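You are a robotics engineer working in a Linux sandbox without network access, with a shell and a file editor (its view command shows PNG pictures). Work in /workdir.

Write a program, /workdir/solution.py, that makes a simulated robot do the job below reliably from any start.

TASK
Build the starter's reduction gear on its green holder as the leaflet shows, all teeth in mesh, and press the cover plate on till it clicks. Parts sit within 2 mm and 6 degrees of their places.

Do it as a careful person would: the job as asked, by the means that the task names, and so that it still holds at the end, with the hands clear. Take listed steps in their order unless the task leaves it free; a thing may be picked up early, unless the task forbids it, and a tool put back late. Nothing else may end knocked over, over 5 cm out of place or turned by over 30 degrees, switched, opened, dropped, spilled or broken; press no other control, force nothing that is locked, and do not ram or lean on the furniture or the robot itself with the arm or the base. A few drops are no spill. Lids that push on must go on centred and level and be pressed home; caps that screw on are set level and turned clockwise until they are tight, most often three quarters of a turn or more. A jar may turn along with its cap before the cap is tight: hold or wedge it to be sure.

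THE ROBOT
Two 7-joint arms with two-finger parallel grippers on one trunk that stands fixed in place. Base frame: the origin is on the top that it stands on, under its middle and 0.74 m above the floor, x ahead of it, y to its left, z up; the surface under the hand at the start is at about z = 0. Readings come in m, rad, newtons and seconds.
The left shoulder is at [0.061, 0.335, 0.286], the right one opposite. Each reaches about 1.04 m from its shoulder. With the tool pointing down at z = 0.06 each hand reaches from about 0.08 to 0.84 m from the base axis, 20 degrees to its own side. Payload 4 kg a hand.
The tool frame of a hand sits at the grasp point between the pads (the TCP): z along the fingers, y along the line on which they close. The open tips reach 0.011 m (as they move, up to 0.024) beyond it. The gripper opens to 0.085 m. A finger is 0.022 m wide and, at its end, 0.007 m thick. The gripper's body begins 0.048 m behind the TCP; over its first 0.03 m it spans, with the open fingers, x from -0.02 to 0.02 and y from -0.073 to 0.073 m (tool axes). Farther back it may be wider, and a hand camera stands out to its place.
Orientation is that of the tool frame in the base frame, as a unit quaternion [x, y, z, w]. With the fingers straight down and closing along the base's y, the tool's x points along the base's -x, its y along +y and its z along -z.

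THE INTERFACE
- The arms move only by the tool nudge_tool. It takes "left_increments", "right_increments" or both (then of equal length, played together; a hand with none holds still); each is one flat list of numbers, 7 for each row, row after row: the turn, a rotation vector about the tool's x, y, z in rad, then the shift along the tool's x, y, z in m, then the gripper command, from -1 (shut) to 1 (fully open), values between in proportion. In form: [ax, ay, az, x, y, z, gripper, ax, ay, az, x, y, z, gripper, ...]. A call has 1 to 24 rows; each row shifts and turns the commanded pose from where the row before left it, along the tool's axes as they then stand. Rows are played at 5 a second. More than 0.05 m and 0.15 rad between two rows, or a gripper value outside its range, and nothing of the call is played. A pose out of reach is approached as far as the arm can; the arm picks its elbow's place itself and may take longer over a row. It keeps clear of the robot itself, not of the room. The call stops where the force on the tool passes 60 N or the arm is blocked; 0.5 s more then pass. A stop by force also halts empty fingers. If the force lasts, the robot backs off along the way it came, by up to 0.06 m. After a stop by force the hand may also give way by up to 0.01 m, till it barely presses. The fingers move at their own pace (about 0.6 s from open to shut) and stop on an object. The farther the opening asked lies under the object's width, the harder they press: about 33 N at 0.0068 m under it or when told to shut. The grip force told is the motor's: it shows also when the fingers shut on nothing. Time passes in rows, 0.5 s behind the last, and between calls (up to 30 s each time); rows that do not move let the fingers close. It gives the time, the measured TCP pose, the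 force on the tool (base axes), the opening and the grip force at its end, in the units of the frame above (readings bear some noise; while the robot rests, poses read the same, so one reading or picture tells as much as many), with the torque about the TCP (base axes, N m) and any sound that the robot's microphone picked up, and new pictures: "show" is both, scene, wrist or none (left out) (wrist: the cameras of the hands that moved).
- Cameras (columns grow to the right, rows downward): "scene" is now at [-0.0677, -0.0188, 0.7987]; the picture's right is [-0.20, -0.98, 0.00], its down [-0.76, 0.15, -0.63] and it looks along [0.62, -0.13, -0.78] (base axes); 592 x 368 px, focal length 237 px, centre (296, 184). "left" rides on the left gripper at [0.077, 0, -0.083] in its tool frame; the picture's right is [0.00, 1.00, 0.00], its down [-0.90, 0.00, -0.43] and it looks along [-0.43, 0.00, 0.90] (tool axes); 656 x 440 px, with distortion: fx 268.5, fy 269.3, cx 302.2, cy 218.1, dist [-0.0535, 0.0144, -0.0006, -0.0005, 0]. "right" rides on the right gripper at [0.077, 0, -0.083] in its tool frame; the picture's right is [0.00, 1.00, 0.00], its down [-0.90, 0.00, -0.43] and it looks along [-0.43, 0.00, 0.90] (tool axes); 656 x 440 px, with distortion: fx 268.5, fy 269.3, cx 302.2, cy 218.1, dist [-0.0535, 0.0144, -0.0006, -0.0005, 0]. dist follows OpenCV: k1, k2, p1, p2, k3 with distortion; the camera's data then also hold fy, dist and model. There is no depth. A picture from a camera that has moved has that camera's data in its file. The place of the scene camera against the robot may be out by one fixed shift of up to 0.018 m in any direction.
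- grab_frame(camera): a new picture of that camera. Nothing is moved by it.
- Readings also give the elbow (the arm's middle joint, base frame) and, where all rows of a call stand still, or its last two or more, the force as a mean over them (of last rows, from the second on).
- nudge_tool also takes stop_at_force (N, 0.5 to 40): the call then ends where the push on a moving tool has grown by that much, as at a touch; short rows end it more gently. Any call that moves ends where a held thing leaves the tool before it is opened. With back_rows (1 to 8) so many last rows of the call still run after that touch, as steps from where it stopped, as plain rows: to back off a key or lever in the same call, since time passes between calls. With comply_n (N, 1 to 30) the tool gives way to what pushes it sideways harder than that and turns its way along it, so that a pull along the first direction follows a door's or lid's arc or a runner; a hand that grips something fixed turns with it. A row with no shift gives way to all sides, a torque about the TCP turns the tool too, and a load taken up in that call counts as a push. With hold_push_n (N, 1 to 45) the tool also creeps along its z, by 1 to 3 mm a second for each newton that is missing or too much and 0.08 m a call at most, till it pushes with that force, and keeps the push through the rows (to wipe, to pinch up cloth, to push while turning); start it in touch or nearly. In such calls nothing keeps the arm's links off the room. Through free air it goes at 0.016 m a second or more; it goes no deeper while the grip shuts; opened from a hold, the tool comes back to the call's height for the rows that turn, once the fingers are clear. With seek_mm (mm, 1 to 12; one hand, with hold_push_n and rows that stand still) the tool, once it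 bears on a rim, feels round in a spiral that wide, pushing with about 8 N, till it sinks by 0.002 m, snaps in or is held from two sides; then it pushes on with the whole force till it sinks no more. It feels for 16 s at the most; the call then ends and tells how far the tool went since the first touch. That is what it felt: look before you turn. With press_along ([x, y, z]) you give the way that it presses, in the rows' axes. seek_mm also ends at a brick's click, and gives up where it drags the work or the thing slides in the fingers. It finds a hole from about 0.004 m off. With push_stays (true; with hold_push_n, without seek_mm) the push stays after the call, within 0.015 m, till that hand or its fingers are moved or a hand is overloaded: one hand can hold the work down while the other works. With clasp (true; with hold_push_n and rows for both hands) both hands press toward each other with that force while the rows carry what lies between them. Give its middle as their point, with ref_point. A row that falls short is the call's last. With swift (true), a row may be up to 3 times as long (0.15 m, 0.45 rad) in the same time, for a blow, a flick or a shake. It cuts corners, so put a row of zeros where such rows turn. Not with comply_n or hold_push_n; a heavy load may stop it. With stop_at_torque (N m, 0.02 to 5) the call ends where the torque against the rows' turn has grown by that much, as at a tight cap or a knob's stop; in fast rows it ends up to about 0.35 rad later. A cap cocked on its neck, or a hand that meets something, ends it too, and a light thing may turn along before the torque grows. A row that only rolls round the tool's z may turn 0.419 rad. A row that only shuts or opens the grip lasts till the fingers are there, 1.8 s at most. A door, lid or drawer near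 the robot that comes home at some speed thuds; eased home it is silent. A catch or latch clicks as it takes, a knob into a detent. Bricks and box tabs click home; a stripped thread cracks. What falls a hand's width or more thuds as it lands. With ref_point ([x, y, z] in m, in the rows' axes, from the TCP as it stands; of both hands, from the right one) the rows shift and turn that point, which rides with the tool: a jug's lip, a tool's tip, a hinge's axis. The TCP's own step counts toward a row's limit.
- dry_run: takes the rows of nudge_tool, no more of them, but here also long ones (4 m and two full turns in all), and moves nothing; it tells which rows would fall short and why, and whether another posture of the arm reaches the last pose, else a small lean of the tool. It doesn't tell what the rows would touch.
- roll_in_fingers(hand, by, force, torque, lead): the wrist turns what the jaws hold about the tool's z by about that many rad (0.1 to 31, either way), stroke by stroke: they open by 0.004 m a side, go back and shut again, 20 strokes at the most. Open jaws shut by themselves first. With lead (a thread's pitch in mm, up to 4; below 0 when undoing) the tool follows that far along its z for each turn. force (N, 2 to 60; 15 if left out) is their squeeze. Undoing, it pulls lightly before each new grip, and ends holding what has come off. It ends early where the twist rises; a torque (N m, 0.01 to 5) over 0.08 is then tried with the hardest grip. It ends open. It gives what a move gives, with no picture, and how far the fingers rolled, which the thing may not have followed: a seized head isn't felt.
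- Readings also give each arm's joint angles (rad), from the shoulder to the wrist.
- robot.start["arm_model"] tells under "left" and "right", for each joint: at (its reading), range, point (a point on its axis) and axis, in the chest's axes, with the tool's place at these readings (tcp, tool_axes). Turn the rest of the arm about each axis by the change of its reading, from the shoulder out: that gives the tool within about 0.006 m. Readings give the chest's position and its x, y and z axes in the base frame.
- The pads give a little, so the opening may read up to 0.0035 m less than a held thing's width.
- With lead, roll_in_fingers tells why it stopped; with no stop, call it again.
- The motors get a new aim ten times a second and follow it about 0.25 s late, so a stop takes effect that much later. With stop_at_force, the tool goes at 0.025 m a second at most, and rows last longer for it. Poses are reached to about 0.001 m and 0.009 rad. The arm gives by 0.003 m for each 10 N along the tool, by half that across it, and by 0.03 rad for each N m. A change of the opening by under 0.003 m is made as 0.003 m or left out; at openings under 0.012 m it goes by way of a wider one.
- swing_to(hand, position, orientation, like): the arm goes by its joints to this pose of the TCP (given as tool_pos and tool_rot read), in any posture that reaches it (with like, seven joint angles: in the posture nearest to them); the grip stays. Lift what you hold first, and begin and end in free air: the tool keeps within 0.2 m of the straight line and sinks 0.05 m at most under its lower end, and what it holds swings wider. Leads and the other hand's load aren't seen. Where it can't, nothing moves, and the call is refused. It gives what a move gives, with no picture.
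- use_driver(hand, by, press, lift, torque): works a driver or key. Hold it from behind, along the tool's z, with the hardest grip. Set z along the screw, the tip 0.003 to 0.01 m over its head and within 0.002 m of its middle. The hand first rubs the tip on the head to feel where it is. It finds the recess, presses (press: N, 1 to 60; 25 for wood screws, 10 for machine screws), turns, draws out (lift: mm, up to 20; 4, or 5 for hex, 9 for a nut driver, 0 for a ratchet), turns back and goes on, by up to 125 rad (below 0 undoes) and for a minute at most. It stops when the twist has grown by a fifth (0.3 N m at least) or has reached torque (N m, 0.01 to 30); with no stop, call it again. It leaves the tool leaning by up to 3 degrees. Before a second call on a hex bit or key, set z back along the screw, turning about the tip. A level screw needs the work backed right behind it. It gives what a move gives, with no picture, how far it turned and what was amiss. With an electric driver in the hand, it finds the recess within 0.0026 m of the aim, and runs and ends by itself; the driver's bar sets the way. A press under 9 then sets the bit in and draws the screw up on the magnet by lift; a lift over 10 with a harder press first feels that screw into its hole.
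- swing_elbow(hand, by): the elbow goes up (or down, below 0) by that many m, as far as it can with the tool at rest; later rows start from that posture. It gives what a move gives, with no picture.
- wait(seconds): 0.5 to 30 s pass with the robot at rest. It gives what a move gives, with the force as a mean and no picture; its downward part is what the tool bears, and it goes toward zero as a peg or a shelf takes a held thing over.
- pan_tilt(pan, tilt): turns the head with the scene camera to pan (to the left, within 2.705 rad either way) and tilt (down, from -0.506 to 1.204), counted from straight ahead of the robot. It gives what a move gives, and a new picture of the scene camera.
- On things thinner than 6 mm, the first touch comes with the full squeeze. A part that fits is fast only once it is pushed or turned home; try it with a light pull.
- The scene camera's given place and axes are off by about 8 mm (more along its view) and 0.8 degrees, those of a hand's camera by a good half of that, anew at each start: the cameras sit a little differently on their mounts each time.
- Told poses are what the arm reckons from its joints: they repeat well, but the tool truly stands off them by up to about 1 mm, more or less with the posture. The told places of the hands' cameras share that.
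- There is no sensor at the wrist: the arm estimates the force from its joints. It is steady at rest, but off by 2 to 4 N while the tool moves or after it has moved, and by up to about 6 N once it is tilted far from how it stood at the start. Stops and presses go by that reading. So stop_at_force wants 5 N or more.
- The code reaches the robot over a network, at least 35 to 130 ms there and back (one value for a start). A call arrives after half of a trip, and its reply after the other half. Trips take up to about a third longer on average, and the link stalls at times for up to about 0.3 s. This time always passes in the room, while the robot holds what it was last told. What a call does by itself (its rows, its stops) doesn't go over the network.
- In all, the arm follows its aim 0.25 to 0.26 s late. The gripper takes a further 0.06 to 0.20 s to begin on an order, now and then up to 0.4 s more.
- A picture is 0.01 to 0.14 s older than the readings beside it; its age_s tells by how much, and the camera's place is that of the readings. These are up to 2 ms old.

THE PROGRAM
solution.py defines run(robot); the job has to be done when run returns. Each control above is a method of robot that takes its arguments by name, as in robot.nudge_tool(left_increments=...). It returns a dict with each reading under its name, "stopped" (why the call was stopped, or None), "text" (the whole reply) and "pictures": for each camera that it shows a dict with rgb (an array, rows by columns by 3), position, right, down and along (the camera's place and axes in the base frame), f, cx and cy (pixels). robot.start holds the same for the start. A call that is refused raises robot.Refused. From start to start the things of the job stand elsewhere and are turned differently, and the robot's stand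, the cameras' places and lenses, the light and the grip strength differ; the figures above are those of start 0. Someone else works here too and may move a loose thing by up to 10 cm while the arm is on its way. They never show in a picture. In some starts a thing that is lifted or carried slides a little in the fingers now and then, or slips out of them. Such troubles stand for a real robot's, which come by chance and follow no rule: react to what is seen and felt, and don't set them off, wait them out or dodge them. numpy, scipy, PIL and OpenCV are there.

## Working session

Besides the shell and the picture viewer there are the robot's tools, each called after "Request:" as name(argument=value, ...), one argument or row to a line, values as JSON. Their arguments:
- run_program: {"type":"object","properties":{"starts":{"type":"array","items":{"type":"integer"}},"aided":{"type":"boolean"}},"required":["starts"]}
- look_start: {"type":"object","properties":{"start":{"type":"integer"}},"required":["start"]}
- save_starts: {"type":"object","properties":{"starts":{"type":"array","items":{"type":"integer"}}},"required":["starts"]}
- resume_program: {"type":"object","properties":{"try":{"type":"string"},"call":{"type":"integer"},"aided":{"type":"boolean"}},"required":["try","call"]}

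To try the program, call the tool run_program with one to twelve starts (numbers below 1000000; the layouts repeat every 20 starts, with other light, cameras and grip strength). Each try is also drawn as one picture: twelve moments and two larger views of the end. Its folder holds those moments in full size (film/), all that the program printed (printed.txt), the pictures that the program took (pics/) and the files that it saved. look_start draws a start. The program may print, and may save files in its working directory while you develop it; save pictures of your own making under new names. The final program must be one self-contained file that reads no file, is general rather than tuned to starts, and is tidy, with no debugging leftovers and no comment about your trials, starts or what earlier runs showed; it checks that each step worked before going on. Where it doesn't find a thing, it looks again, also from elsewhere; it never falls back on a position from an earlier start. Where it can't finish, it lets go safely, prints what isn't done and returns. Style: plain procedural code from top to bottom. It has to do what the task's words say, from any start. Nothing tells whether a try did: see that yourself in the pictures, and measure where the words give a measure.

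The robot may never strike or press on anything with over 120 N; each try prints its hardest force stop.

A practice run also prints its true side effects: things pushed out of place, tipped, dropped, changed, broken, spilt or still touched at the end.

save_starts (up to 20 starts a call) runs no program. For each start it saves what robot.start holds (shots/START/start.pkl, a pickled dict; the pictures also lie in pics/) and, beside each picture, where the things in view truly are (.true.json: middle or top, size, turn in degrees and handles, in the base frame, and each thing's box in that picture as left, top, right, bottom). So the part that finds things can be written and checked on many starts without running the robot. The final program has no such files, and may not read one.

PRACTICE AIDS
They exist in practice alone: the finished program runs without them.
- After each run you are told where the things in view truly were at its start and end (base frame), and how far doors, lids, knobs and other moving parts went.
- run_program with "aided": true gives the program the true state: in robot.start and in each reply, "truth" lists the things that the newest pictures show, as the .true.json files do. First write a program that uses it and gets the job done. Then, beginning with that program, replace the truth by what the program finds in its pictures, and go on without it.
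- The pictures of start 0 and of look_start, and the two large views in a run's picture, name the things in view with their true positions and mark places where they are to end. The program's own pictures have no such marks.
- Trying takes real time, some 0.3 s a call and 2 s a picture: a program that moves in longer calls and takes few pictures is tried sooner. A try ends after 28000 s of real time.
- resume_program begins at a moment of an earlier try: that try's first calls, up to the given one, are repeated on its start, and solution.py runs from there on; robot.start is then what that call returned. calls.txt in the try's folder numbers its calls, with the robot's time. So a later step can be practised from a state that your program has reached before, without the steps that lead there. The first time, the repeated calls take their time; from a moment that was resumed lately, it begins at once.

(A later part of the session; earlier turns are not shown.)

Request:
run_program(
  starts=[244,245,246,247,248,249,250,251,252,253,254,257],
  aided=true,
)

```text
start 244: the program ran to its end; ended at 1297 s after 734 calls; force stops 0; side effects: none; picture: runs/047_start244/film.png
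truly, at the start (base frame, m): gear case middle [0.196, 0.156, 0.022], turned 41.0 degrees; planet carrier middle [0.454, 0.368, 0.04], turned -97.0 degrees; ring gear middle [0.36, 0.345, 0.007], turned 3.0 degrees; sun gear middle [0.424, 0.178, 0.08], turned -117.0 degrees; gear damper middle [0.353, -0.222, 0.007], turned -108.0 degrees; planet bush middle [0.189, -0.04, 0.006], turned 2.0 degrees; planet gear middle [0.309, -0.213, 0.006], turned 59.0 degrees; gear damper middle [0.197, -0.152, 0.007], turned -146.0 degrees; planet bush middle [0.274, -0.165, 0.006], turned 66.0 degrees; planet gear middle [0.522, -0.268, 0.006], turned 51.0 degrees; gear damper middle [0.354, -0.132, 0.007], turned -139.0 degrees; planet bush middle [0.164, -0.011, 0.006], turned -132.0 degrees; planet gear middle [0.262, -0.068, 0.006], turned 58.0 degrees; cover plate middle [0.446, -0.079, 0.007], turned 60.0 degrees; wooden shaft block middle [0.442, 0.213, 0.032], turned -117.0 degrees; gear leaflet middle [0.631, 0.06, 0.133], turned -90.0 degrees
truly, at the end (base frame, m): gear case middle [0.364, 0.061, 0.07], turned -90.0 degrees; planet carrier middle [0.357, 0.06, 0.051], turned -109.0 degrees; ring gear middle [0.352, 0.061, 0.085], turned -90.0 degrees; sun gear middle [0.357, 0.06, 0.094], turned 53.0 degrees; gear damper middle [0.378, 0.098, 0.085], turned -120.0 degrees; planet bush middle [0.374, 0.054, 0.083], turned 9.0 degrees; planet gear middle [0.354, 0.079, 0.083], turned 60.0 degrees; gear damper middle [0.379, 0.023, 0.085], turned -60.0 degrees; planet bush middle [0.343, 0.048, 0.083], turned 66.0 degrees; planet gear middle [0.343, 0.048, 0.083], turned 62.0 degrees; planet bush middle [0.354, 0.079, 0.083], turned -130.0 degrees; planet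 gear middle [0.374, 0.054, 0.083], turned 61.0 degrees; cover plate middle [0.357, 0.061, 0.099], turned 65.0 degrees; bearing sleeve middle [0.277, 0.725, 0.005], turned -90.0 degrees; terminal nut middle [0.247, 0.555, 0.005], turned -90.0 degrees; large bearing middle [0.347, 0.725, 0.006], turned -90.0 degrees
The gear is built and its cover has clicked on.

start 245: the program ran to its end; ended at 1037 s after 606 calls; force stops 0; side effects: none; picture: runs/047_start245/film.png
truly, at the start (base frame, m): gear case middle [0.198, 0.125, 0.022], turned 0.0 degrees; planet carrier middle [0.333, 0.14, 0.04], turned -177.0 degrees; ring gear middle [0.205, 0.311, 0.007], turned -29.0 degrees; sun gear middle [0.424, 0.184, 0.08], turned -99.0 degrees; gear damper middle [0.226, -0.115, 0.007], turned -77.0 degrees; gear damper middle [0.439, 0.028, 0.007], turned -120.0 degrees; planet bush middle [0.27, -0.117, 0.006], turned 6.0 degrees; planet gear middle [0.395, -0.222, 0.006], turned -58.0 degrees; gear damper middle [0.328, -0.13, 0.007], turned -154.0 degrees; planet bush middle [0.227, -0.228, 0.006], turned 7.0 degrees; planet gear middle [0.315, -0.085, 0.006], turned -19.0 degrees; cover plate middle [0.22, -0.351, 0.007], turned 165.0 degrees; gear leaflet middle [0.581, 0.01, 0.133], turned -90.0 degrees; wooden shaft block middle [0.43, 0.223, 0.032], turned -99.0 degrees
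truly, at the end (base frame, m): gear case middle [0.314, 0.01, 0.07], turned -90.0 degrees; ring gear middle [0.31, 0.006, 0.085], turned 30.0 degrees; sun gear middle [0.307, 0.01, 0.094], turned -102.0 degrees; gear damper middle [0.264, 0.01, 0.085], turned 0.0 degrees; gear damper middle [0.329, 0.048, 0.085], turned -120.0 degrees; gear damper middle [0.328, -0.027, 0.085], turned -60.0 degrees; cover plate middle [0.307, 0.01, 0.099], turned 165.0 degrees; bearing sleeve middle [0.227, 0.675, 0.005], turned -90.0 degrees; large bearing middle [0.297, 0.675, 0.006], turned -90.0 degrees; small bearing middle [0.302, 0.61, 0.004], turned -90.0 degrees; terminal nut middle [0.197, 0.505, 0.005], turned -90.0 degrees; brush box middle [0.3, 0.538, 0.01], turned -75.0 degrees; terminal bush middle [0.247, 0.49, 0.012], turned -90.0 degrees; orange t-shirt middle [0.292, -0.895, 0.002], its own corners (two of the hem, then the upper outer ends) [[0.053, -1.268, 0.002], [0.55, -1.255, 0.002], [0.649, -0.703, 0.001], [-0.075, -0.722, 0.001]], the middle of its top edge [0.284, -0.581, 0.002], 100% lying open; terminal cap middle [0.207, 0.45, 0.008], turned -90.0 degrees; small rectifier middle [0.414, 0.627, 0.01], turned -80.0 degrees
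The gear is built and its cover has clicked on.

start 246: the program ran to its end; ended at 1705 s after 863 calls; force stops 0; side effects: none; picture: runs/047_start246/film.png
truly, at the start (base frame, m): gear case middle [0.297, 0.106, 0.022], turned -50.0 degrees; planet carrier middle [0.363, 0.319, 0.04], turned -75.0 degrees; ring gear middle [0.176, 0.292, 0.007], turned 65.0 degrees; sun gear middle [0.455, 0.168, 0.08], turned -100.0 degrees; gear damper middle [0.238, -0.311, 0.007], turned 54.0 degrees; planet bush middle [0.474, 0.045, 0.006], turned 57.0 degrees; planet gear middle [0.241, -0.112, 0.006], turned 73.0 degrees; gear damper middle [0.493, -0.049, 0.007], turned 129.0 degrees; planet bush middle [0.452, -0.299, 0.006], turned 44.0 degrees; planet gear middle [0.179, -0.03, 0.006], turned 13.0 degrees; gear damper middle [0.234, -0.173, 0.007], turned 9.0 degrees; planet bush middle [0.367, -0.129, 0.006], turned -146.0 degrees; planet gear middle [0.107, -0.256, 0.006], turned 179.0 degrees; cover plate middle [0.451, -0.148, 0.007], turned -103.0 degrees; wooden shaft block middle [0.462, 0.207, 0.032], turned -100.0 degrees; gear leaflet middle [0.624, -0.026, 0.133], turned -92.0 degrees
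truly, at the end (base frame, m): gear case middle [0.364, -0.04, 0.07], turned -90.0 degrees; planet carrier middle [0.356, -0.041, 0.051], turned -73.0 degrees; ring gear middle [0.352, -0.041, 0.085], turned -90.0 degrees; sun gear middle [0.356, -0.041, 0.094], turned -109.0 degrees; gear damper middle [0.379, -0.003, 0.085], turned 60.0 degrees; gear damper middle [0.378, -0.078, 0.085], turned -60.0 degrees; planet gear middle [0.375, -0.034, 0.083], turned -4.0 degrees; gear damper middle [0.314, -0.04, 0.085], turned 0.0 degrees; cover plate middle [0.357, -0.04, 0.099], turned -107.0 degrees; bearing sleeve middle [0.277, 0.625, 0.005], turned -90.0 degrees; large bearing middle [0.347, 0.625, 0.006], turned -90.0 degrees; small bearing middle [0.352, 0.56, 0.004], turned -90.0 degrees; brush box middle [0.35, 0.488, 0.01], turned -75.0 degrees; drive end housing middle [0.297, 0.977, 0.05], turned -82.0 degrees; terminal bush middle [0.297, 0.44, 0.012], turned -90.0 degrees; orange t-shirt middle [0.342, -0.945, 0.002], its own corners (two of the hem, then the upper outer ends) [[0.103, -1.319, 0.002], [0.6, -1.306, 0.002], [0.699, -0.753, 0.001], [-0.025, -0.772, 0.001]], the middle of its top edge [0.333, -0.632, 0.002], 100% lying open
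The gear is built and its cover has clicked on.

start 247: the program ran to its end; ended at 2526 s after 1908 calls; force stops 0; side effects: alt nut tipped; alt nut was pushed out of place; picture: runs/047_start247/film.png
truly, at the start (base frame, m): gear case middle [0.302, 0.065, 0.022], turned 95.0 degrees; planet carrier middle [0.176, 0.064, 0.04], turned -45.0 degrees; ring gear middle [0.201, 0.184, 0.007], turned 171.0 degrees; sun gear middle [0.417, 0.105, 0.08], turned -90.0 degrees; gear damper middle [0.437, -0.195, 0.007], turned 33.0 degrees; planet bush middle [0.399, 0.039, 0.006], turned 157.0 degrees; planet gear middle [0.107, -0.114, 0.006], turned 57.0 degrees; gear damper middle [0.205, -0.255, 0.007], turned -163.0 degrees; planet bush middle [0.179, -0.022, 0.006], turned 74.0 degrees; planet gear middle [0.502, -0.34, 0.006], turned 43.0 degrees; gear damper middle [0.311, -0.203, 0.007], turned 110.0 degrees; planet bush middle [0.184, -0.36, 0.006], turned -40.0 degrees; planet gear middle [0.193, -0.127, 0.006], turned -177.0 degrees; cover plate middle [0.372, -0.28, 0.007], turned -97.0 degrees; gear leaflet middle [0.577, -0.055, 0.133], turned -90.0 degrees; wooden shaft block middle [0.417, 0.145, 0.032], turned -90.0 degrees
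truly, at the end (base frame, m): gear case middle [0.314, -0.09, 0.07], turned -90.0 degrees; planet carrier middle [0.307, -0.09, 0.051], turned -49.0 degrees; ring gear middle [0.309, -0.086, 0.085], turned 150.0 degrees; sun gear middle [0.417, 0.105, 0.08], turned -90.0 degrees; planet gear middle [0.107, -0.114, 0.006], turned 57.0 degrees; planet bush middle [0.29, -0.084, 0.083], turned 75.0 degrees; gear damper middle [0.264, -0.09, 0.085], turned 0.0 degrees; planet bush middle [0.268, -0.068, 0.014], turned -43.0 degrees; planet gear middle [0.193, -0.127, 0.006], turned -177.0 degrees; cover plate middle [0.372, -0.28, 0.007], turned -97.0 degrees; housing nut middle [0.322, 0.055, 0.006], turned -169.0 degrees; wooden shaft block middle [0.417, 0.145, 0.032], turned -90.0 degrees; small rectifier middle [0.414, 0.527, 0.01], turned -80.0 degrees; bearing sleeve middle [0.227, 0.575, 0.005], turned -90.0 degrees; brush box middle [0.3, 0.438, 0.01], turned -75.0 degrees; housing nut middle [0.195, 0.515, 0.006], turned -90.0 degrees
Not done. Still to be built in: bush, planet, planet, planet, sun, cover.

start 248: the program ran to its end; ended at 1363 s after 756 calls; force stops 0; side effects: none; picture: runs/047_start248/film.png
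truly, at the start (base frame, m): gear case middle [0.242, 0.154, 0.022], turned -129.0 degrees; planet carrier middle [0.422, 0.016, 0.018], turned -169.0 degrees; ring gear middle [0.177, 0.32, 0.007], turned -126.0 degrees; sun gear middle [0.427, 0.241, 0.08], turned -81.0 degrees; gear damper middle [0.464, -0.296, 0.007], turned 173.0 degrees; planet bush middle [0.399, -0.102, 0.006], turned 150.0 degrees; planet gear middle [0.172, -0.163, 0.006], turned -97.0 degrees; gear damper middle [0.407, 0.087, 0.007], turned 109.0 degrees; planet bush middle [0.243, -0.095, 0.006], turned 74.0 degrees; planet gear middle [0.208, -0.211, 0.006], turned -163.0 degrees; gear damper middle [0.328, -0.353, 0.007], turned -144.0 degrees; planet bush middle [0.382, -0.239, 0.006], turned 155.0 degrees; planet gear middle [0.322, -0.1, 0.006], turned 152.0 degrees; cover plate middle [0.133, -0.069, 0.007], turned -11.0 degrees; gear leaflet middle [0.581, 0.01, 0.133], turned -90.0 degrees; wooden shaft block middle [0.42, 0.28, 0.032], turned -81.0 degrees
truly, at the end (base frame, m): gear case middle [0.314, 0.01, 0.07], turned -90.0 degrees; planet carrier middle [0.306, 0.01, 0.051], turned -34.0 degrees; ring gear middle [0.301, 0.01, 0.085], turned -89.0 degrees; gear damper middle [0.328, -0.027, 0.085], turned 120.0 degrees; planet bush middle [0.317, 0.026, 0.083], turned 147.0 degrees; planet gear middle [0.317, 0.026, 0.083], turned -97.0 degrees; gear damper middle [0.263, 0.01, 0.085], turned 0.0 degrees; planet bush middle [0.314, -0.007, 0.083], turned 90.0 degrees; planet gear middle [0.287, 0.011, 0.083], turned -164.0 degrees; gear damper middle [0.328, 0.048, 0.085], turned -120.0 degrees; planet bush middle [0.287, 0.012, 0.083], turned 157.0 degrees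; planet gear middle [0.315, -0.007, 0.083], turned 157.0 degrees; cover plate middle [0.307, 0.01, 0.099], turned -17.0 degrees; bearing sleeve middle [0.227, 0.675, 0.005], turned -90.0 degrees; large bearing middle [0.297, 0.675, 0.006], turned -90.0 degrees; small bearing middle [0.302, 0.61, 0.004], turned -90.0 degrees
The gear is built and its cover has clicked on.

start 249: the program ran to its end; ended at 1392 s after 740 calls; force stops 0; side effects: none; picture: runs/047_start249/film.png
truly, at the start (base frame, m): gear case middle [0.135, 0.025, 0.022], turned 172.0 degrees; planet carrier middle [0.368, 0.278, 0.043], turned -132.0 degrees; ring gear middle [0.172, 0.255, 0.007], turned -99.0 degrees; sun gear middle [0.337, 0.169, 0.08], turned -97.0 degrees; gear damper middle [0.471, 0.12, 0.007], turned 107.0 degrees; planet bush middle [0.422, 0.125, 0.006], turned -70.0 degrees; planet gear middle [0.264, -0.202, 0.006], turned 70.0 degrees; gear damper middle [0.492, 0.067, 0.007], turned -41.0 degrees; planet bush middle [0.162, -0.339, 0.006], turned 131.0 degrees; planet gear middle [0.414, 0.083, 0.006], turned 58.0 degrees; gear damper middle [0.372, 0.063, 0.007], turned 9.0 degrees; planet bush middle [0.261, -0.158, 0.006], turned -29.0 degrees; planet gear middle [0.228, -0.254, 0.006], turned -142.0 degrees; cover plate middle [0.401, -0.218, 0.007], turned 21.0 degrees; gear leaflet middle [0.626, -0.036, 0.133], turned -89.0 degrees; wooden shaft block middle [0.341, 0.209, 0.032], turned -97.0 degrees
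truly, at the end (base frame, m): gear case middle [0.364, -0.04, 0.07], turned -90.0 degrees; planet carrier middle [0.358, -0.04, 0.051], turned -150.0 degrees; ring gear middle [0.352, -0.04, 0.085], turned -89.0 degrees; sun gear middle [0.358, -0.04, 0.094], turned -137.0 degrees; gear damper middle [0.379, -0.003, 0.085], turned 60.0 degrees; planet bush middle [0.367, -0.024, 0.083], turned -67.0 degrees; planet gear middle [0.368, -0.024, 0.083], turned 75.0 degrees; gear damper middle [0.379, -0.077, 0.085], turned -59.0 degrees; planet bush middle [0.339, -0.041, 0.083], turned 129.0 degrees; planet gear middle [0.368, -0.056, 0.083], turned 48.0 degrees; gear damper middle [0.314, -0.041, 0.085], turned 0.0 degrees; planet bush middle [0.368, -0.057, 0.083], turned -28.0 degrees; planet gear middle [0.339, -0.041, 0.083], turned -132.0 degrees; cover plate middle [0.357, -0.04, 0.099], turned 21.0 degrees; bearing sleeve middle [0.277, 0.625, 0.005], turned -90.0 degrees; large bearing middle [0.347, 0.625, 0.006], turned -90.0 degrees
The gear is built and its cover has clicked on.

start 250: the program ran to its end; ended at 1902 s after 945 calls; force stops 0; side effects: alt rectifier was pushed out of place; picture: runs/047_start250/film.png
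truly, at the start (base frame, m): gear case middle [0.254, 0.086, 0.022], turned 68.0 degrees; planet carrier middle [0.101, 0.14, 0.04], turned -164.0 degrees; ring gear middle [0.228, 0.221, 0.007], turned -164.0 degrees; sun gear middle [0.483, 0.155, 0.08], turned -90.0 degrees; gear damper middle [0.412, 0.082, 0.007], turned -131.0 degrees; planet bush middle [0.247, -0.131, 0.006], turned -76.0 degrees; planet gear middle [0.359, 0.067, 0.006], turned -28.0 degrees; gear damper middle [0.366, -0.192, 0.007], turned -175.0 degrees; planet bush middle [0.188, -0.112, 0.006], turned -11.0 degrees; planet gear middle [0.209, -0.391, 0.006], turned 49.0 degrees; gear damper middle [0.339, -0.134, 0.007], turned 84.0 degrees; planet bush middle [0.277, -0.343, 0.006], turned 114.0 degrees; planet gear middle [0.248, -0.243, 0.006], turned 172.0 degrees; cover plate middle [0.374, -0.29, 0.007], turned -72.0 degrees; wooden shaft block middle [0.483, 0.195, 0.032], turned -90.0 degrees; gear leaflet middle [0.631, -0.04, 0.133], turned -90.0 degrees
truly, at the end (base frame, m): gear case middle [0.364, -0.04, 0.07], turned -90.0 degrees; planet carrier middle [0.357, -0.04, 0.051], turned -152.0 degrees; ring gear middle [0.359, -0.035, 0.085], turned 150.0 degrees; sun gear middle [0.483, 0.155, 0.08], turned -90.0 degrees; gear damper middle [0.379, -0.077, 0.085], turned -60.0 degrees; planet bush middle [0.367, -0.024, 0.083], turned -75.0 degrees; planet gear middle [0.367, -0.024, 0.083], turned -106.0 degrees; gear damper middle [0.314, -0.04, 0.085], turned -180.0 degrees; planet bush middle [0.338, -0.039, 0.083], turned -11.0 degrees; planet gear middle [0.209, -0.391, 0.006], turned 49.0 degrees; gear damper middle [0.378, -0.003, 0.085], turned 61.0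 degrees; planet bush middle [0.366, -0.057, 0.083], turned 112.0 degrees; planet gear middle [0.339, -0.039, 0.083], turned 173.0 degrees; cover plate middle [0.378, -0.297, 0.007], turned -73.0 degrees; bearing sleeve middle [0.277, 0.625, 0.005], turned -90.0 degrees; large bearing middle [0.347, 0.625, 0.006], turned -90.0 degrees
Not done. Still to be built in: planet, sun, cover.

start 251: the program ran to its end; ended at 1170 s after 746 calls; force stops 0; side effects: none; picture: runs/047_start251/film.png
truly, at the start (base frame, m): gear case middle [0.087, 0.167, 0.022], turned 118.0 degrees; planet carrier middle [0.335, 0.353, 0.04], turned 108.0 degrees; ring gear middle [0.169, 0.029, 0.007], turned -178.0 degrees; sun gear middle [0.302, 0.127, 0.08], turned -90.0 degrees; gear damper middle [0.262, -0.111, 0.007], turned -55.0 degrees; planet bush middle [0.389, -0.247, 0.006], turned 118.0 degrees; planet gear middle [0.439, 0.171, 0.006], turned 41.0 degrees; planet bush middle [0.399, -0.126, 0.006], turned 122.0 degrees; planet gear middle [0.407, 0.105, 0.006], turned 127.0 degrees; gear damper middle [0.35, -0.087, 0.007], turned -86.0 degrees; planet bush middle [0.271, -0.19, 0.006], turned 3.0 degrees; planet gear middle [0.434, -0.257, 0.006], turned 29.0 degrees; cover plate middle [0.28, -0.323, 0.007], turned -156.0 degrees; gear leaflet middle [0.581, 0.01, 0.133], turned -90.0 degrees; wooden shaft block middle [0.302, 0.167, 0.032], turned -90.0 degrees
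truly, at the end (base frame, m): gear case middle [0.314, 0.009, 0.07], turned -90.0 degrees; planet carrier middle [0.307, 0.009, 0.051], turned 106.0 degrees; ring gear middle [0.31, 0.014, 0.085], turned 150.0 degrees; sun gear middle [0.307, 0.009, 0.094], turned -116.0 degrees; gear damper middle [0.264, 0.01, 0.085], turned 0.0 degrees; gear damper middle [0.328, 0.047, 0.085], turned -121.0 degrees; gear damper middle [0.329, -0.028, 0.085], turned 120.0 degrees; cover plate middle [0.307, 0.009, 0.099], turned -161.0 degrees; bearing sleeve middle [0.227, 0.675, 0.005], turned -90.0 degrees; large bearing middle [0.297, 0.675, 0.006], turned -90.0 degrees; small bearing middle [0.302, 0.61, 0.004], turned -90.0 degrees; brush box middle [0.3, 0.538, 0.01], turned -75.0 degrees; terminal bush middle [0.247, 0.49, 0.012], turned -90.0 degrees; orange t-shirt middle [0.292, -0.895, 0.002], its own corners (two of the hem, then the upper outer ends) [[0.053, -1.269, 0.002], [0.55, -1.256, 0.002], [0.649, -0.703, 0.001], [-0.075, -0.722, 0.001]], the middle of its top edge [0.283, -0.582, 0.002], 100% lying open; small rectifier middle [0.414, 0.627, 0.01], turned -80.0 degrees; blue regulator middle [0.302, 0.47, 0.01], turned -102.0 degrees
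The gear is built and its cover has clicked on.

start 252: the program ran to its end; ended at 1258 s after 673 calls; force stops 0; side effects: none; picture: runs/047_start252/film.png
truly, at the start (base frame, m): gear case middle [0.11, -0.013, 0.022], turned -178.0 degrees; planet carrier middle [0.058, 0.128, 0.04], turned 115.0 degrees; ring gear middle [0.215, 0.251, 0.007], turned -40.0 degrees; sun gear middle [0.383, 0.193, 0.08], turned -91.0 degrees; planet bush middle [0.378, -0.046, 0.006], turned -119.0 degrees; planet gear middle [0.33, 0.07, 0.006], turned -26.0 degrees; gear damper middle [0.331, -0.287, 0.007], turned 136.0 degrees; planet gear middle [0.161, -0.213, 0.006], turned 0.0 degrees; gear damper middle [0.231, -0.283, 0.007], turned 48.0 degrees; planet bush middle [0.292, -0.341, 0.006], turned 128.0 degrees; planet gear middle [0.17, -0.347, 0.006], turned 44.0 degrees; cover plate middle [0.309, -0.187, 0.007], turned -53.0 degrees; gear leaflet middle [0.53, 0.029, 0.133], turned -89.0 degrees; wooden shaft block middle [0.384, 0.233, 0.032], turned -91.0 degrees
truly, at the end (base frame, m): gear case middle [0.264, -0.04, 0.07], turned -90.0 degrees; planet carrier middle [0.257, -0.04, 0.051], turned 106.0 degrees; ring gear middle [0.252, -0.04, 0.085], turned -89.0 degrees; sun gear middle [0.257, -0.04, 0.094], turned 124.0 degrees; gear damper middle [0.278, -0.002, 0.085], turned -119.0 degrees; planet bush middle [0.239, -0.045, 0.083], turned -118.0 degrees; planet gear middle [0.262, -0.021, 0.083], turned -30.0 degrees; gear damper middle [0.279, -0.076, 0.085], turned 121.0 degrees; planet bush middle [0.271, -0.053, 0.083], turned -9.0 degrees; planet gear middle [0.271, -0.052, 0.083], turned 0.0 degrees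; gear damper middle [0.214, -0.041, 0.085], turned 1.0 degrees; planet bush middle [0.262, -0.021, 0.083], turned 127.0 degrees; planet gear middle [0.239, -0.044, 0.083], turned 52.0 degrees; cover plate middle [0.257, -0.04, 0.099], turned 36.0 degrees; bearing sleeve middle [0.177, 0.625, 0.005], turned -90.0 degrees; large bearing middle [0.247, 0.625, 0.006], turned -90.0 degrees
The gear is built and its cover has clicked on.

start 253: the program ran to its end; ended at 1043 s after 606 calls; force stops 0; side effects: none; picture: runs/047_start253/film.png
truly, at the start (base frame, m): gear case middle [0.267, 0.236, 0.022], turned 81.0 degrees; planet carrier middle [0.454, 0.155, 0.04], turned 43.0 degrees; ring gear middle [0.325, 0.406, 0.007], turned 162.0 degrees; sun gear middle [0.454, 0.251, 0.08], turned -85.0 degrees; gear damper middle [0.42, -0.025, 0.007], turned -1.0 degrees; planet bush middle [0.192, -0.097, 0.006], turned 125.0 degrees; planet gear middle [0.2, 0.075, 0.006], turned -14.0 degrees; planet bush middle [0.468, 0.067, 0.006], turned -153.0 degrees; planet gear middle [0.444, -0.134, 0.006], turned 81.0 degrees; gear damper middle [0.37, -0.291, 0.007], turned 64.0 degrees; planet bush middle [0.326, -0.064, 0.006], turned 85.0 degrees; planet gear middle [0.388, -0.074, 0.006], turned -111.0 degrees; cover plate middle [0.249, -0.273, 0.007], turned 84.0 degrees; wooden shaft block middle [0.45, 0.29, 0.032], turned -85.0 degrees; gear leaflet middle [0.631, 0.06, 0.133], turned -90.0 degrees; end cover middle [0.462, 0.535, 0.024], turned -100.0 degrees
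truly, at the end (base frame, m): gear case middle [0.364, 0.06, 0.07], turned -90.0 degrees; planet carrier middle [0.357, 0.06, 0.051], turned 99.0 degrees; ring gear middle [0.36, 0.065, 0.085], turned 151.0 degrees; sun gear middle [0.358, 0.06, 0.094], turned -93.0 degrees; gear damper middle [0.378, 0.097, 0.085], turned 60.0 degrees; gear damper middle [0.379, 0.023, 0.085], turned 121.0 degrees; gear damper middle [0.314, 0.06, 0.085], turned 180.0 degrees; cover plate middle [0.357, 0.06, 0.099], turned 94.0 degrees; bearing sleeve middle [0.277, 0.725, 0.005], turned -90.0 degrees; large bearing middle [0.347, 0.725, 0.006], turned -90.0 degrees; small bearing middle [0.352, 0.66, 0.004], turned -90.0 degrees; terminal bush middle [0.297, 0.54, 0.012], turned -90.0 degrees; brush box middle [0.35, 0.588, 0.01], turned -75.0 degrees; orange t-shirt middle [0.342, -0.845, 0.002], its own corners (two of the hem, then the upper outer ends) [[0.103, -1.218, 0.002], [0.6, -1.205, 0.002], [0.699, -0.653, 0.001], [-0.025, -0.672, 0.001]], the middle of its top edge [0.334, -0.531, 0.002], 100% lying open; blue regulator middle [0.352, 0.521, 0.01], turned -102.0 degrees; small rectifier middle [0.464, 0.677, 0.01], turned -80.0 degrees
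The gear is built and its cover has clicked on.

start 254: the program ran to its end; ended at 1172 s after 689 calls; force stops 0; side effects: none; picture: runs/047_start254/film.png
truly, at the start (base frame, m): gear case middle [0.365, 0.177, 0.022], turned -81.0 degrees; planet carrier middle [0.299, 0.065, 0.04], turned -138.0 degrees; ring gear middle [0.387, 0.34, 0.007], turned -145.0 degrees; sun gear middle [0.486, 0.157, 0.08], turned -87.0 degrees; gear damper middle [0.498, -0.069, 0.007], turned 88.0 degrees; planet gear middle [0.226, -0.048, 0.006], turned 102.0 degrees; gear damper middle [0.265, -0.162, 0.007], turned 173.0 degrees; planet gear middle [0.447, -0.18, 0.006], turned 138.0 degrees; gear damper middle [0.239, -0.011, 0.007], turned -112.0 degrees; planet gear middle [0.226, -0.187, 0.006], turned -144.0 degrees; cover plate middle [0.436, -0.285, 0.007], turned 163.0 degrees; wooden shaft block middle [0.483, 0.196, 0.032], turned -87.0 degrees; gear leaflet middle [0.631, 0.01, 0.133], turned -90.0 degrees; end cover middle [0.462, 0.485, 0.024], turned -100.0 degrees
truly, at the end (base frame, m): gear case middle [0.364, 0.01, 0.07], turned -90.0 degrees; planet carrier middle [0.356, 0.011, 0.051], turned -151.0 degrees; ring gear middle [0.359, 0.015, 0.085], turned 150.0 degrees; sun gear middle [0.356, 0.011, 0.094], turned -104.0 degrees; gear damper middle [0.378, 0.047, 0.085], turned 60.0 degrees; planet bush middle [0.366, 0.027, 0.083], turned 69.0 degrees; planet gear middle [0.365, -0.006, 0.083], turned 97.0 degrees; gear damper middle [0.378, -0.026, 0.085], turned 119.0 degrees; planet bush middle [0.337, 0.011, 0.083], turned -118.0 degrees; planet gear middle [0.366, 0.027, 0.083], turned 151.0 degrees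; gear damper middle [0.314, 0.011, 0.085], turned 0.0 degrees; planet bush middle [0.365, -0.006, 0.083], turned -6.0 degrees; planet gear middle [0.337, 0.012, 0.083], turned -145.0 degrees; cover plate middle [0.357, 0.01, 0.099], turned 161.0 degrees; bearing sleeve middle [0.277, 0.675, 0.005], turned -90.0 degrees; large bearing middle [0.347, 0.675, 0.006], turned -90.0 degrees
The gear is built and its cover has clicked on.

start 257: the program ran to its end; ended at 1808 s after 955 calls; force stops 0; side effects: none; picture: runs/047_start257/film.png
truly, at the start (base frame, m): gear case middle [0.296, 0.196, 0.022], turned -54.0 degrees; planet carrier middle [0.292, 0.113, 0.018], turned -122.0 degrees; ring gear middle [0.191, 0.044, 0.007], turned -8.0 degrees; sun gear middle [0.425, 0.262, 0.08], turned -100.0 degrees; planet bush middle [0.301, -0.337, 0.006], turned -143.0 degrees; planet gear middle [0.445, -0.184, 0.006], turned 22.0 degrees; gear damper middle [0.426, -0.234, 0.007], turned 41.0 degrees; planet bush middle [0.348, -0.097, 0.006], turned 18.0 degrees; planet gear middle [0.356, -0.162, 0.006], turned -149.0 degrees; gear damper middle [0.296, -0.165, 0.007], turned -137.0 degrees; planet bush middle [0.249, -0.069, 0.006], turned -19.0 degrees; planet gear middle [0.216, -0.282, 0.006], turned 75.0 degrees; cover plate middle [0.155, -0.195, 0.007], turned -20.0 degrees; gear leaflet middle [0.631, 0.01, 0.133], turned -90.0 degrees; wooden shaft block middle [0.432, 0.301, 0.032], turned -100.0 degrees
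truly, at the end (base frame, m): gear case middle [0.364, 0.01, 0.07], turned -90.0 degrees; planet carrier middle [0.357, 0.01, 0.051], turned 62.0 degrees; ring gear middle [0.359, 0.014, 0.085], turned 150.0 degrees; sun gear middle [0.357, 0.01, 0.094], turned -21.0 degrees; gear damper middle [0.378, -0.027, 0.085], turned 120.0 degrees; planet bush middle [0.358, -0.009, 0.083], turned -143.0 degrees; planet gear middle [0.358, -0.009, 0.083], turned -144.0 degrees; planet bush middle [0.373, 0.02, 0.083], turned -21.0 degrees; planet gear middle [0.373, 0.02, 0.083], turned 75.0 degrees; cover plate middle [0.357, 0.01, 0.099], turned 179.0 degrees; bearing sleeve middle [0.277, 0.675, 0.005], turned -90.0 degrees; large bearing middle [0.347, 0.675, 0.006], turned -90.0 degrees; small bearing middle [0.352, 0.61, 0.004], turned -90.0 degrees; brush box middle [0.35, 0.538, 0.01], turned -75.0 degrees; terminal bush middle [0.297, 0.49, 0.012], turned -90.0 degrees; orange t-shirt middle [0.342, -0.895, 0.002], its own corners (two of the hem, then the upper outer ends) [[0.103, -1.268, 0.002], [0.6, -1.255, 0.002], [0.699, -0.703, 0.001], [-0.025, -0.722, 0.001]], the middle of its top edge [0.334, -0.581, 0.002], 100% lying open
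The gear is built and its cover has clicked on.
```

```bash
cd /workdir && ls | head -100 && ls runs 2>/dev/null | tail -30; cat ev.sh lg.sh build.sh
```

```text
ba.py
base0.py
build.sh
cal0.pkl
cal1_0.02.pkl
cal1_1e-06.pkl
chk.py
cs.py
dev
drops.pkl
dv.py
e.py
ed1.py
ed10.py
ed11.py
ed12.py
ed13.py
ed14.py
ed2.py
ed3.py
ed4.py
ed5.py
ed6.py
ed7.py
ed8.py
ed9.py
ev.sh
ex
lay.py
lg.sh
lib.py
located.pkl
located_all.pkl
located_none.pkl
lying.pkl
m1.py
m2.py
m3.py
m4.py
m5.py
m6.py
m7.py
mk.sh
mod.py
o1.txt
o2.txt
off.py
pics
pr.sh
resume.txt
rings.pkl
rs.py
rs.sh
runs
seed.txt
sheet.py
shots
solution.py
solution_final_a.py
src
src_029
src_032
src_040
src_041
src_043
src_044
src_045
src_046
src_047
start0
stop.txt
sub.py
t1.py
t10.py
t11.py
t12.py
t13.py
t14.py
t15.py
t16.py
t17.py
t18.py
t2.py
t20.py
t21.py
t22.py
t23.py
t24.py
t25.py
t26.py
t27.py
t28.py
t29.py
t3.py
t30.py
t31.py
t32.py
t33.py
t34.py
045_start214
045_start215
045_start216
045_start217
045_start218
045_start219
046_start232
046_start233
046_start234
046_start235
046_start236
046_start237
046_start238
046_start239
046_start240
046_start241
046_start242
046_start243
047_start244
047_start245
047_start246
047_start247
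047_start248
047_start249
047_start250
047_start251
047_start252
047_start253
047_start254
047_start257
#!/bin/bash
# ev.sh RUN [FROM TO]: only the unusual events
W=400 ./lg.sh $1 ${2:-0} ${3:-99999} "DRY\|covers" | grep "DROPPED\|left the tool\|ABOUT\|LOCATE\|CLEAR\|COAXED\|PUT DOWN\|BUILT.*False\|grasp False\|insert False\|seen [a-z]* 0.[0-4]\|press False\|None$\|askew\|lying\|blank\|STOCK [A-Z]" | sed 's/STOCK \([A-Za-z]*\).*/STOCK \1/; s/ e (.*) F \[[^]]*\]//; s/{} *the held thing left the tool.*/SLIP/; s/ -\?0\.00[0-9] -\?0\.00[0-9])/)/g; s/\([0-9]\)\.[0-9] /\1 /g; s/  */ /g' | tail -n +2 | cut -c1-${W:-130}
#!/bin/bash
# lg.sh RUN FROM TO [pattern to drop]
awk -v a=${2:-0} -v b=${3:-99999} '{n=substr($1,2)+0; if(n>=a&&n<=b)print}' /workdir/runs/$1/log.txt | grep -v "${4:-zzzz}" | sed "s/np.float64//; s/ -\?0.000 -\?0.000)/)/g; s/{'stop_at_force': \([0-9]*\)}/sf\1/; s/row [0-9]* (\(left\|right\) hand)://; s/the force on the tool changed by as much.*/TOUCH/; s/ [0-9]*s\] */] /; s/'//g" | cut -c1-${W:-190}
#!/bin/bash
cd /workdir
cat src/[0-9]*.py > solution.py
for f in "$@"; do cat dev/$f.py >> solution.py; done
python -c "import ast;ast.parse(open('solution.py').read())" && wc -l solution.py
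```

```bash
cd /workdir && W=170 ./ev.sh 047_start250 | tail -120
```

```text
[75] DROPPED case seat (329 -66 168 | -3.965) w 0.0
[84] LOCATE case 0.05 [ 318.45 -157.95 104.44] tilt 39 TRUE []
[84] CLEAR False
[89] ABOUT (329 -66 168 | -3.965) suspects (317,-236)0.78
[99] LOCATE case 0.37 [ 332.88 -243.07 20.57] tilt 171 TRUE [([0.332, -0.25, 0.023], 178)]
[100] choose case-askew (left, (329 -233 47 | 2.169 1.087 0.132), 1, (32.0), np.float64(44.7), deep 10.5)
[106] grasp False w 45 None
[113] ABOUT (316 -236 21 | ) suspects (324,-236)0.81
[119] LOCATE case 0.48 [ 333.48 -243.68 24.07] tilt 179 TRUE [([0.332, -0.251, 0.023], 178)]
[120] choose case-askew (left, (341 -231 51 | 0.984 1.034 -0.019), 1, (32.0), np.float64(45.8), deep 8.3)
[138] PUT DOWN [189 18. 56.96]
[145] ABOUT (189 18 57 | ) case(201,17)0.86 suspects 
[154] grasp False w 19 None
[156] revisit case (200 17 -0 | 3.029) -> None
[162] ABOUT (200 17 -0 | 3.029) case(240,81)0.84 suspects 
[457] play move l (358 66 141 | 1.959) w 15 SLIP
[465] LOCATE planet 0.09 [314.94 13.63 70.37] tilt 54 TRUE []
[465] CLEAR False
[470] ABOUT (358 66 141 | 1.959) planet(248,-242)0.78 planet(302,44)0.99 planet(500,168)0.51 planet(544,202)0.48 suspects 
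[536] revisit planet (500 168 61 | 0.000) -> None
[541] ABOUT (500 168 61 | 0.000) planet(544,202)0.48 suspects (470,135)0.67
[545] revisit planet (543 202 -1 | 0.000) -> None
[550] ABOUT (543 202 -1 | 0.000) suspects (464,150)0.69 (454,122)0.63 (406,437)0.48
[559] LOCATE planet 0.17 [483.09 156.03 91.48] tilt 6 TRUE []
[565] LOCATE planet 0.05 [496.98 125.93 11.78] tilt 74 TRUE []
[574] LOCATE planet 0.25 [425.35 451 31 ] tilt 86 TRUE []
[620] STOCK False
[629] LOCATE planet 0.21 [563.37 181.01 21.81] tilt 77 TRUE []
[636] LOCATE planet 0.72 [ 16.96 -309.77 6.14] tilt 59 TRUE []
[701] STOCK True
[710] LOCATE planet 0.49 [345.24 621.74 3.69] tilt 75 TRUE []
[721] LOCATE planet 0.55 [467.53 538.14 6.45] tilt 84 TRUE []
[722] choose planet-askew (left, (474 537 35 | 3.581 -0.340 -0.118), 1, (12.0), np.float64(21.8), deep 5.8)
[729] grasp False w 22 None
[734] ABOUT (454 540 4 | ) suspects (447,543)0.61 (440,613)0.56 (472,545)0.55
[740] LOCATE planet 0.56 [456.45 545.22 5.94] tilt 79 TRUE []
[741] choose planet-askew (left, (461 554 33 | 4.860 -0.484 -0.219), 1, (12.0), np.float64(21.6), deep 5.9)
[747] grasp False w 21 None
[753] ABOUT (447 542 4 | ) suspects (447,543)0.60 (440,613)0.56 (472,545)0.56
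[759] LOCATE planet 0.55 [456.23 545 5.75] tilt 79 TRUE []
[769] COAXED
[774] ABOUT (447 542 4 | ) suspects (437,558)0.60 (430,625)0.56 (462,560)0.55
[780] LOCATE planet 0.55 [446.98 558.49 6.16] tilt 79 TRUE []
[781] choose planet-askew (left, (452 557 35 | 4.748 -0.003 -0.191), 1, (12.0), np.float64(21.1), deep 5.8)
[788] grasp False w 21 None
[794] ABOUT (437 557 4 | ) suspects (437,558)0.60 (430,625)0.56 (462,560)0.52
[800] LOCATE planet 0.55 [447.21 558.33 5.99] tilt 80 TRUE []
[801] choose planet-askew (left, (441 556 28 | 3.137 0.200 -0.086), 1, (24.3), np.float64(33.5), deep 5.7)
[822] PUT DOWN [ 191.73 -159.78 39.29]
[837] ABOUT (191 -159 39 | ) suspects (174,-165)0.95 (172,-97)0.94 (202,-165)0.92
[843] LOCATE planet 0.56 [ 182.61 -164.92 3.61] tilt 73 TRUE []
[844] choose planet-askew (left, (190 -172 31 | 1.489 -0.095 0.293), 1, (12.0), np.float64(21.9), deep 5.9)
[850] grasp False w 21 None
[855] ABOUT (174 -164 4 | ) planet(171,-161)0.50 suspects (172,-95)0.93 (202,-165)0.91 (194,-92)0.86
[858] revisit planet (171 -161 -1 | 0.000) -> None
[864] ABOUT (171 -161 -1 | 0.000) suspects (171,-96)0.94 (201,-164)0.92 (211,-109)0.89
[870] LOCATE planet 0.57 [179.13 -95.89 5.72] tilt 84 TRUE []
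[871] choose planet-askew (left, (180 -87 34 | 1.801 0.282 0.113), 1, (12.0), np.float64(21.5), deep 5.4)
[877] grasp False w 21 None
[883] ABOUT (171 -96 4 | ) suspects (173,-96)0.93 (201,-164)0.90 (196,-96)0.88
[889] LOCATE planet 0.59 [179. -96.46 7.09] tilt 84 TRUE []
[890] choose planet-askew (left, (166 -98 26 | 0.178 -0.879 0.008), 1, (24.3), np.float64(33.4), deep 5.5)
[900] play move l (244 -194 135 | 0.713 0.416 0.002) w 14 SLIP
[904] PUT DOWN [ 232.64 -204.78 120.48]
[910] ABOUT (232 -204 120 | ) suspects (250,-287)0.93 (201,-164)0.90 (243,-260)0.89
[916] LOCATE planet 0.52 [ 245.81 -275.06 7. ] tilt 89 TRUE []
[917] choose planet-askew (left, (244 -274 37 | 0.128 0.055 -0.014), 1, (12.0), np.float64(20.8), deep 5.7)
[923] grasp False w 20 None
[928] ABOUT (250 -287 4 | ) planet(252,-287)0.47 suspects (201,-164)0.90 (183,-302)0.89 (243,-260)0.89
[931] revisit planet (251 -286 -1 | 0.000) -> None
[936] ABOUT (251 -286 -1 | 0.000) suspects (201,-164)0.90 (182,-302)0.90 (242,-259)0.88
[942] LOCATE planet 0.00 [ 189.43 -140.79 12.61] tilt 89 TRUE []
[942] BUILT planet False real 2592
```

```bash
cd /workdir && W=200 ./lg.sh 047_start250 0 40 "DRY\|covers" | head -60; ls runs/047_start250; cat runs/047_start250/printed.txt | tail -20
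```

```text
calls.txt
film
film.png
joints.txt
log.txt
pics
printed.txt
solution.py
state0054.pkl
state0089.pkl
state0113.pkl
state0145.pkl
state0162.pkl
state0187.pkl
state0223.pkl
state0253.pkl
state0283.pkl
state0313.pkl
state0343.pkl
state0374.pkl
state0408.pkl
state0440.pkl
state0470.pkl
state0494.pkl
state0527.pkl
state0541.pkl
state0550.pkl
state0620.pkl
state0701.pkl
state0734.pkl
state0753.pkl
state0774.pkl
state0794.pkl
state0837.pkl
state0855.pkl
state0864.pkl
state0883.pkl
state0910.pkl
state0928.pkl
state0936.pkl
views.pkl
Not done. Still to be built in: planet, sun, cover.
```

```bash
cd /workdir && cat src/50*.py
```

```text
# ---------------------------------------------------------------- looking about

def by_holder(x, y):
    return moved(np.array([x, y, 0]), frame(state['holder']))[:2]


def holder_for(hand):
    """The holder's place as this hand reckons it."""
    return state['holder seen by'].get(hand, state['holder'])


def floor_of(hand):
    return holder_for(hand)[2]


def camera_over(xy, z, yaw):
    """The pose at this height that brings the hand's camera right over the point."""
    return pose(*(xy[:2] + polar(77, yaw)), z, yaw)


def look(hand, q, height=SKY):
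    """The picture that the hand's camera takes at the pose, or None if it doesn't get there."""
    return picture(hand) if go(hand, q, height, show='wrist') else None


def look_down(hand, xy, yaw, z=SKY, back=0):
    """A picture of the spot from as nearly above it as the hand can; best at this yaw, and this far back."""
    for more, up in ((0, 0), (50, 0), (-30, 70), (100, 40), (160, 90)):
        for turn in (0, 0.5, -0.5, 1.1, -1.1, 1.8, -1.8, 2.6, -2.6):
            q = wound(hand, camera_over(xy[:2] - polar(back + more, yaw + turn), z + up, yaw + turn))
            view = strain(hand, q) < 2.2 and room([q], OPEN, np.vstack(ROBOT)) > 40 and look(hand, q, z)
            if view:
                return view
    return None


def look_round(hand, spot, z):
    """Pictures of the spot from three sides."""
    state['width'][hand] = OPEN
    yaw = state['aim'][hand][3]
    aside = yaw + math.copysign(1.6, middle_yaw(hand, spot) - yaw)
    views = [look_down(hand, spot, yaw, z, 28), look_down(hand, spot, yaw, z, 75), look_down(hand, spot, aside, z, 55)]
    return [view for view in views if view]


def find_holder():
    """Looks for the holder in the pictures at hand, then with the head turned this way and that."""
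    views = [picture(camera) for camera in state['reply']['pictures']]
    for pan in (0.0, 0.6, -0.6, None):
        place, sure = max((spot_holder(view, (320, 0), 400) for view in views), key=lambda found: found[1])
        if sure > 0.5:
            state['holder'] = np.r_[place[:2], 0, nearest(place[3], 0)]
            state['leaflet'] = np.r_[by_holder(150, 0), state['holder'][2:]]
            return True
        if pan is not None:
            state['reply'] = state['robot'].pan_tilt(pan=pan, tilt=1.0)
            views = [picture('scene')]
    return False


def survey(hand, wide):
    """Pictures all round the holder and of the hand's side of the table. The first also show the camera's mount."""
    side, views = SIDE[hand], []
    if not take_turn(hand):
        return []
    state['width'][hand] = OPEN
    for turn, z, back in ((-2.3, 265, 30), (-1.5, 140, 0), (-0.8, 265, -30), (0.0, 140, 60), (0.8, 265, 30),
                          (1.6, 140, 0), (2.3, 265, -30)):
        yaw = middle_yaw(hand, state['holder']) + side * turn
        views.append(look(hand, camera_over(state['holder'][:2] - polar(back, yaw), z, yaw)))
    if hand not in state['mount'] and calibrate(hand, [view for view in views if view]):
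        state['holder'] = state['holder seen by'][hand]
    for q in (pose(190, side * 90, 265, side * 2.6), pose(340, side * 330, 265, side * 2.7),
              camera_over(by_holder(40, side * 280), 265, state['holder'][3] + side * TURN / 4)):
        views.append(look(hand, wound(hand, q), 265))
    for x, y in ((30, 480), (30, 680), (-200, 680)) if wide else ():
        views.append(look_down(hand, by_holder(x, side * y), state['aim'][hand][3], 300))
    return [mounted(view, state['mount'][hand]) for view in views if view and hand in state['mount']]


def take_stock(wide=False):
    """Looks over the table and lists the loose things on it."""
    views = [view for hand in sorted(HANDS, key=lambda hand: hand != state['at work']) for view in survey(hand, wide)]
    if not views:
        return
    find_leaflet(views)
    find_block(views)
    state['loose'], centre, half = [], by_holder(-80, 0), 800 if wide else 500
    for kind in sorted(dict.fromkeys(missing()), key=lambda kind: PARTS[kind]['count'] + (kind == 'damper')):
        note(search(kind, views, centre, half), missing().count(kind) + 1)
    if not len(state['clutter']):
        note_clutter(views, centre, half)
    suspect(strangers(missing()[0], views, centre, half))


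def note_clutter(views, centre, half):
    """Notes the spots where something lies that is none of the gear's parts, as far as they are known."""
    (plain, seen), points = tint_shares(views, [PLAIN, ANY], centre, half, 5, 4)
    clutter = points[seen - plain > 0.5][:, :2]
    for kind, part in PARTS.items():
        for thing in listed_as(kind)[:part['count']]:
            clutter = clutter[np.linalg.norm(clutter - thing['place'][:2], axis=1) > extent(kind) + 15]
    state['clutter'] = clutter


def look_about(kind, spot):
    """Lists the things of this kind that two high pictures show round the spot."""
    hand = state['at work']
    state['width'][hand] = OPEN
    state['may lie'].add(kind)
    views = [look_down(hand, spot, middle_yaw(hand, spot) + turn, 240, 40) for turn in (-TURN / 4, TURN / 4)]
    views = [view for view in views if view]
    if views:
        note(search(kind, views, spot, 260), missing().count(kind) + 1)
        suspect(strangers(kind, views, spot, 260))


def suspect(things):
    """Adds to the things that are worth a closer look."""
    for thing in state['suspects']:
        if all(distance(thing['place'], new['place']) > 20 for new in things):
            things.append(thing)
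    state['suspects'] = sorted((thing for thing in things if promise(thing) > 0.3), key=promise, reverse=True)[:3]


def note(things, most):
    """Adds the most promising of the things to the list. Of two that take up one spot, the surer stays."""
    for thing in sorted(things, key=promise, reverse=True)[:most]:
        rivals = [other for other in state['loose'] if listed(thing, [other]) or listed(other, [thing])]
        if promise(thing) > 0.3 and all(other['sure'] < thing['sure'] for other in rivals):
            strike(*rivals)
            state['loose'].append(thing)


def strike(*things):
    state['loose'] = [other for other in state['loose'] if not any(other is thing for thing in things)]


def misses_at(spot, kind=None, within=15):
    """How often a part of this kind was sought there in vain or, with no kind, any part had to be shifted there."""
    return sum(distance(place, spot) < within for sought, place in state['misses'] if sought == kind)


def promise(thing):
    """How likely the thing is one of the gear's parts, which lie about its holder, and is to be had."""
    away, cluttered = distance(state['holder'], thing['place']), distance(state['clutter'], thing['place']) < 5
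    far, misses = np.clip((away - 420) / 80, 0, 1), misses_at(thing['place'], thing['form']['kind'])
    return thing['sure'] - away / 2500 - 0.2 * far - (0.15 + 0.5 * far) * cluttered - 0.15 * misses


def listed_as(kind):
    """The listed things of this kind that are worth going for, the most promising first."""
    things = [thing for thing in state['loose'] if thing['form']['kind'] == kind and promise(thing) > 0.3]
    return sorted(things, key=promise, reverse=True)


def built(kind):
    return state['built'].count(kind)


def missing():
    return [kind for kind, part in PARTS.items() for _ in range(part['count'] - built(kind))]
```

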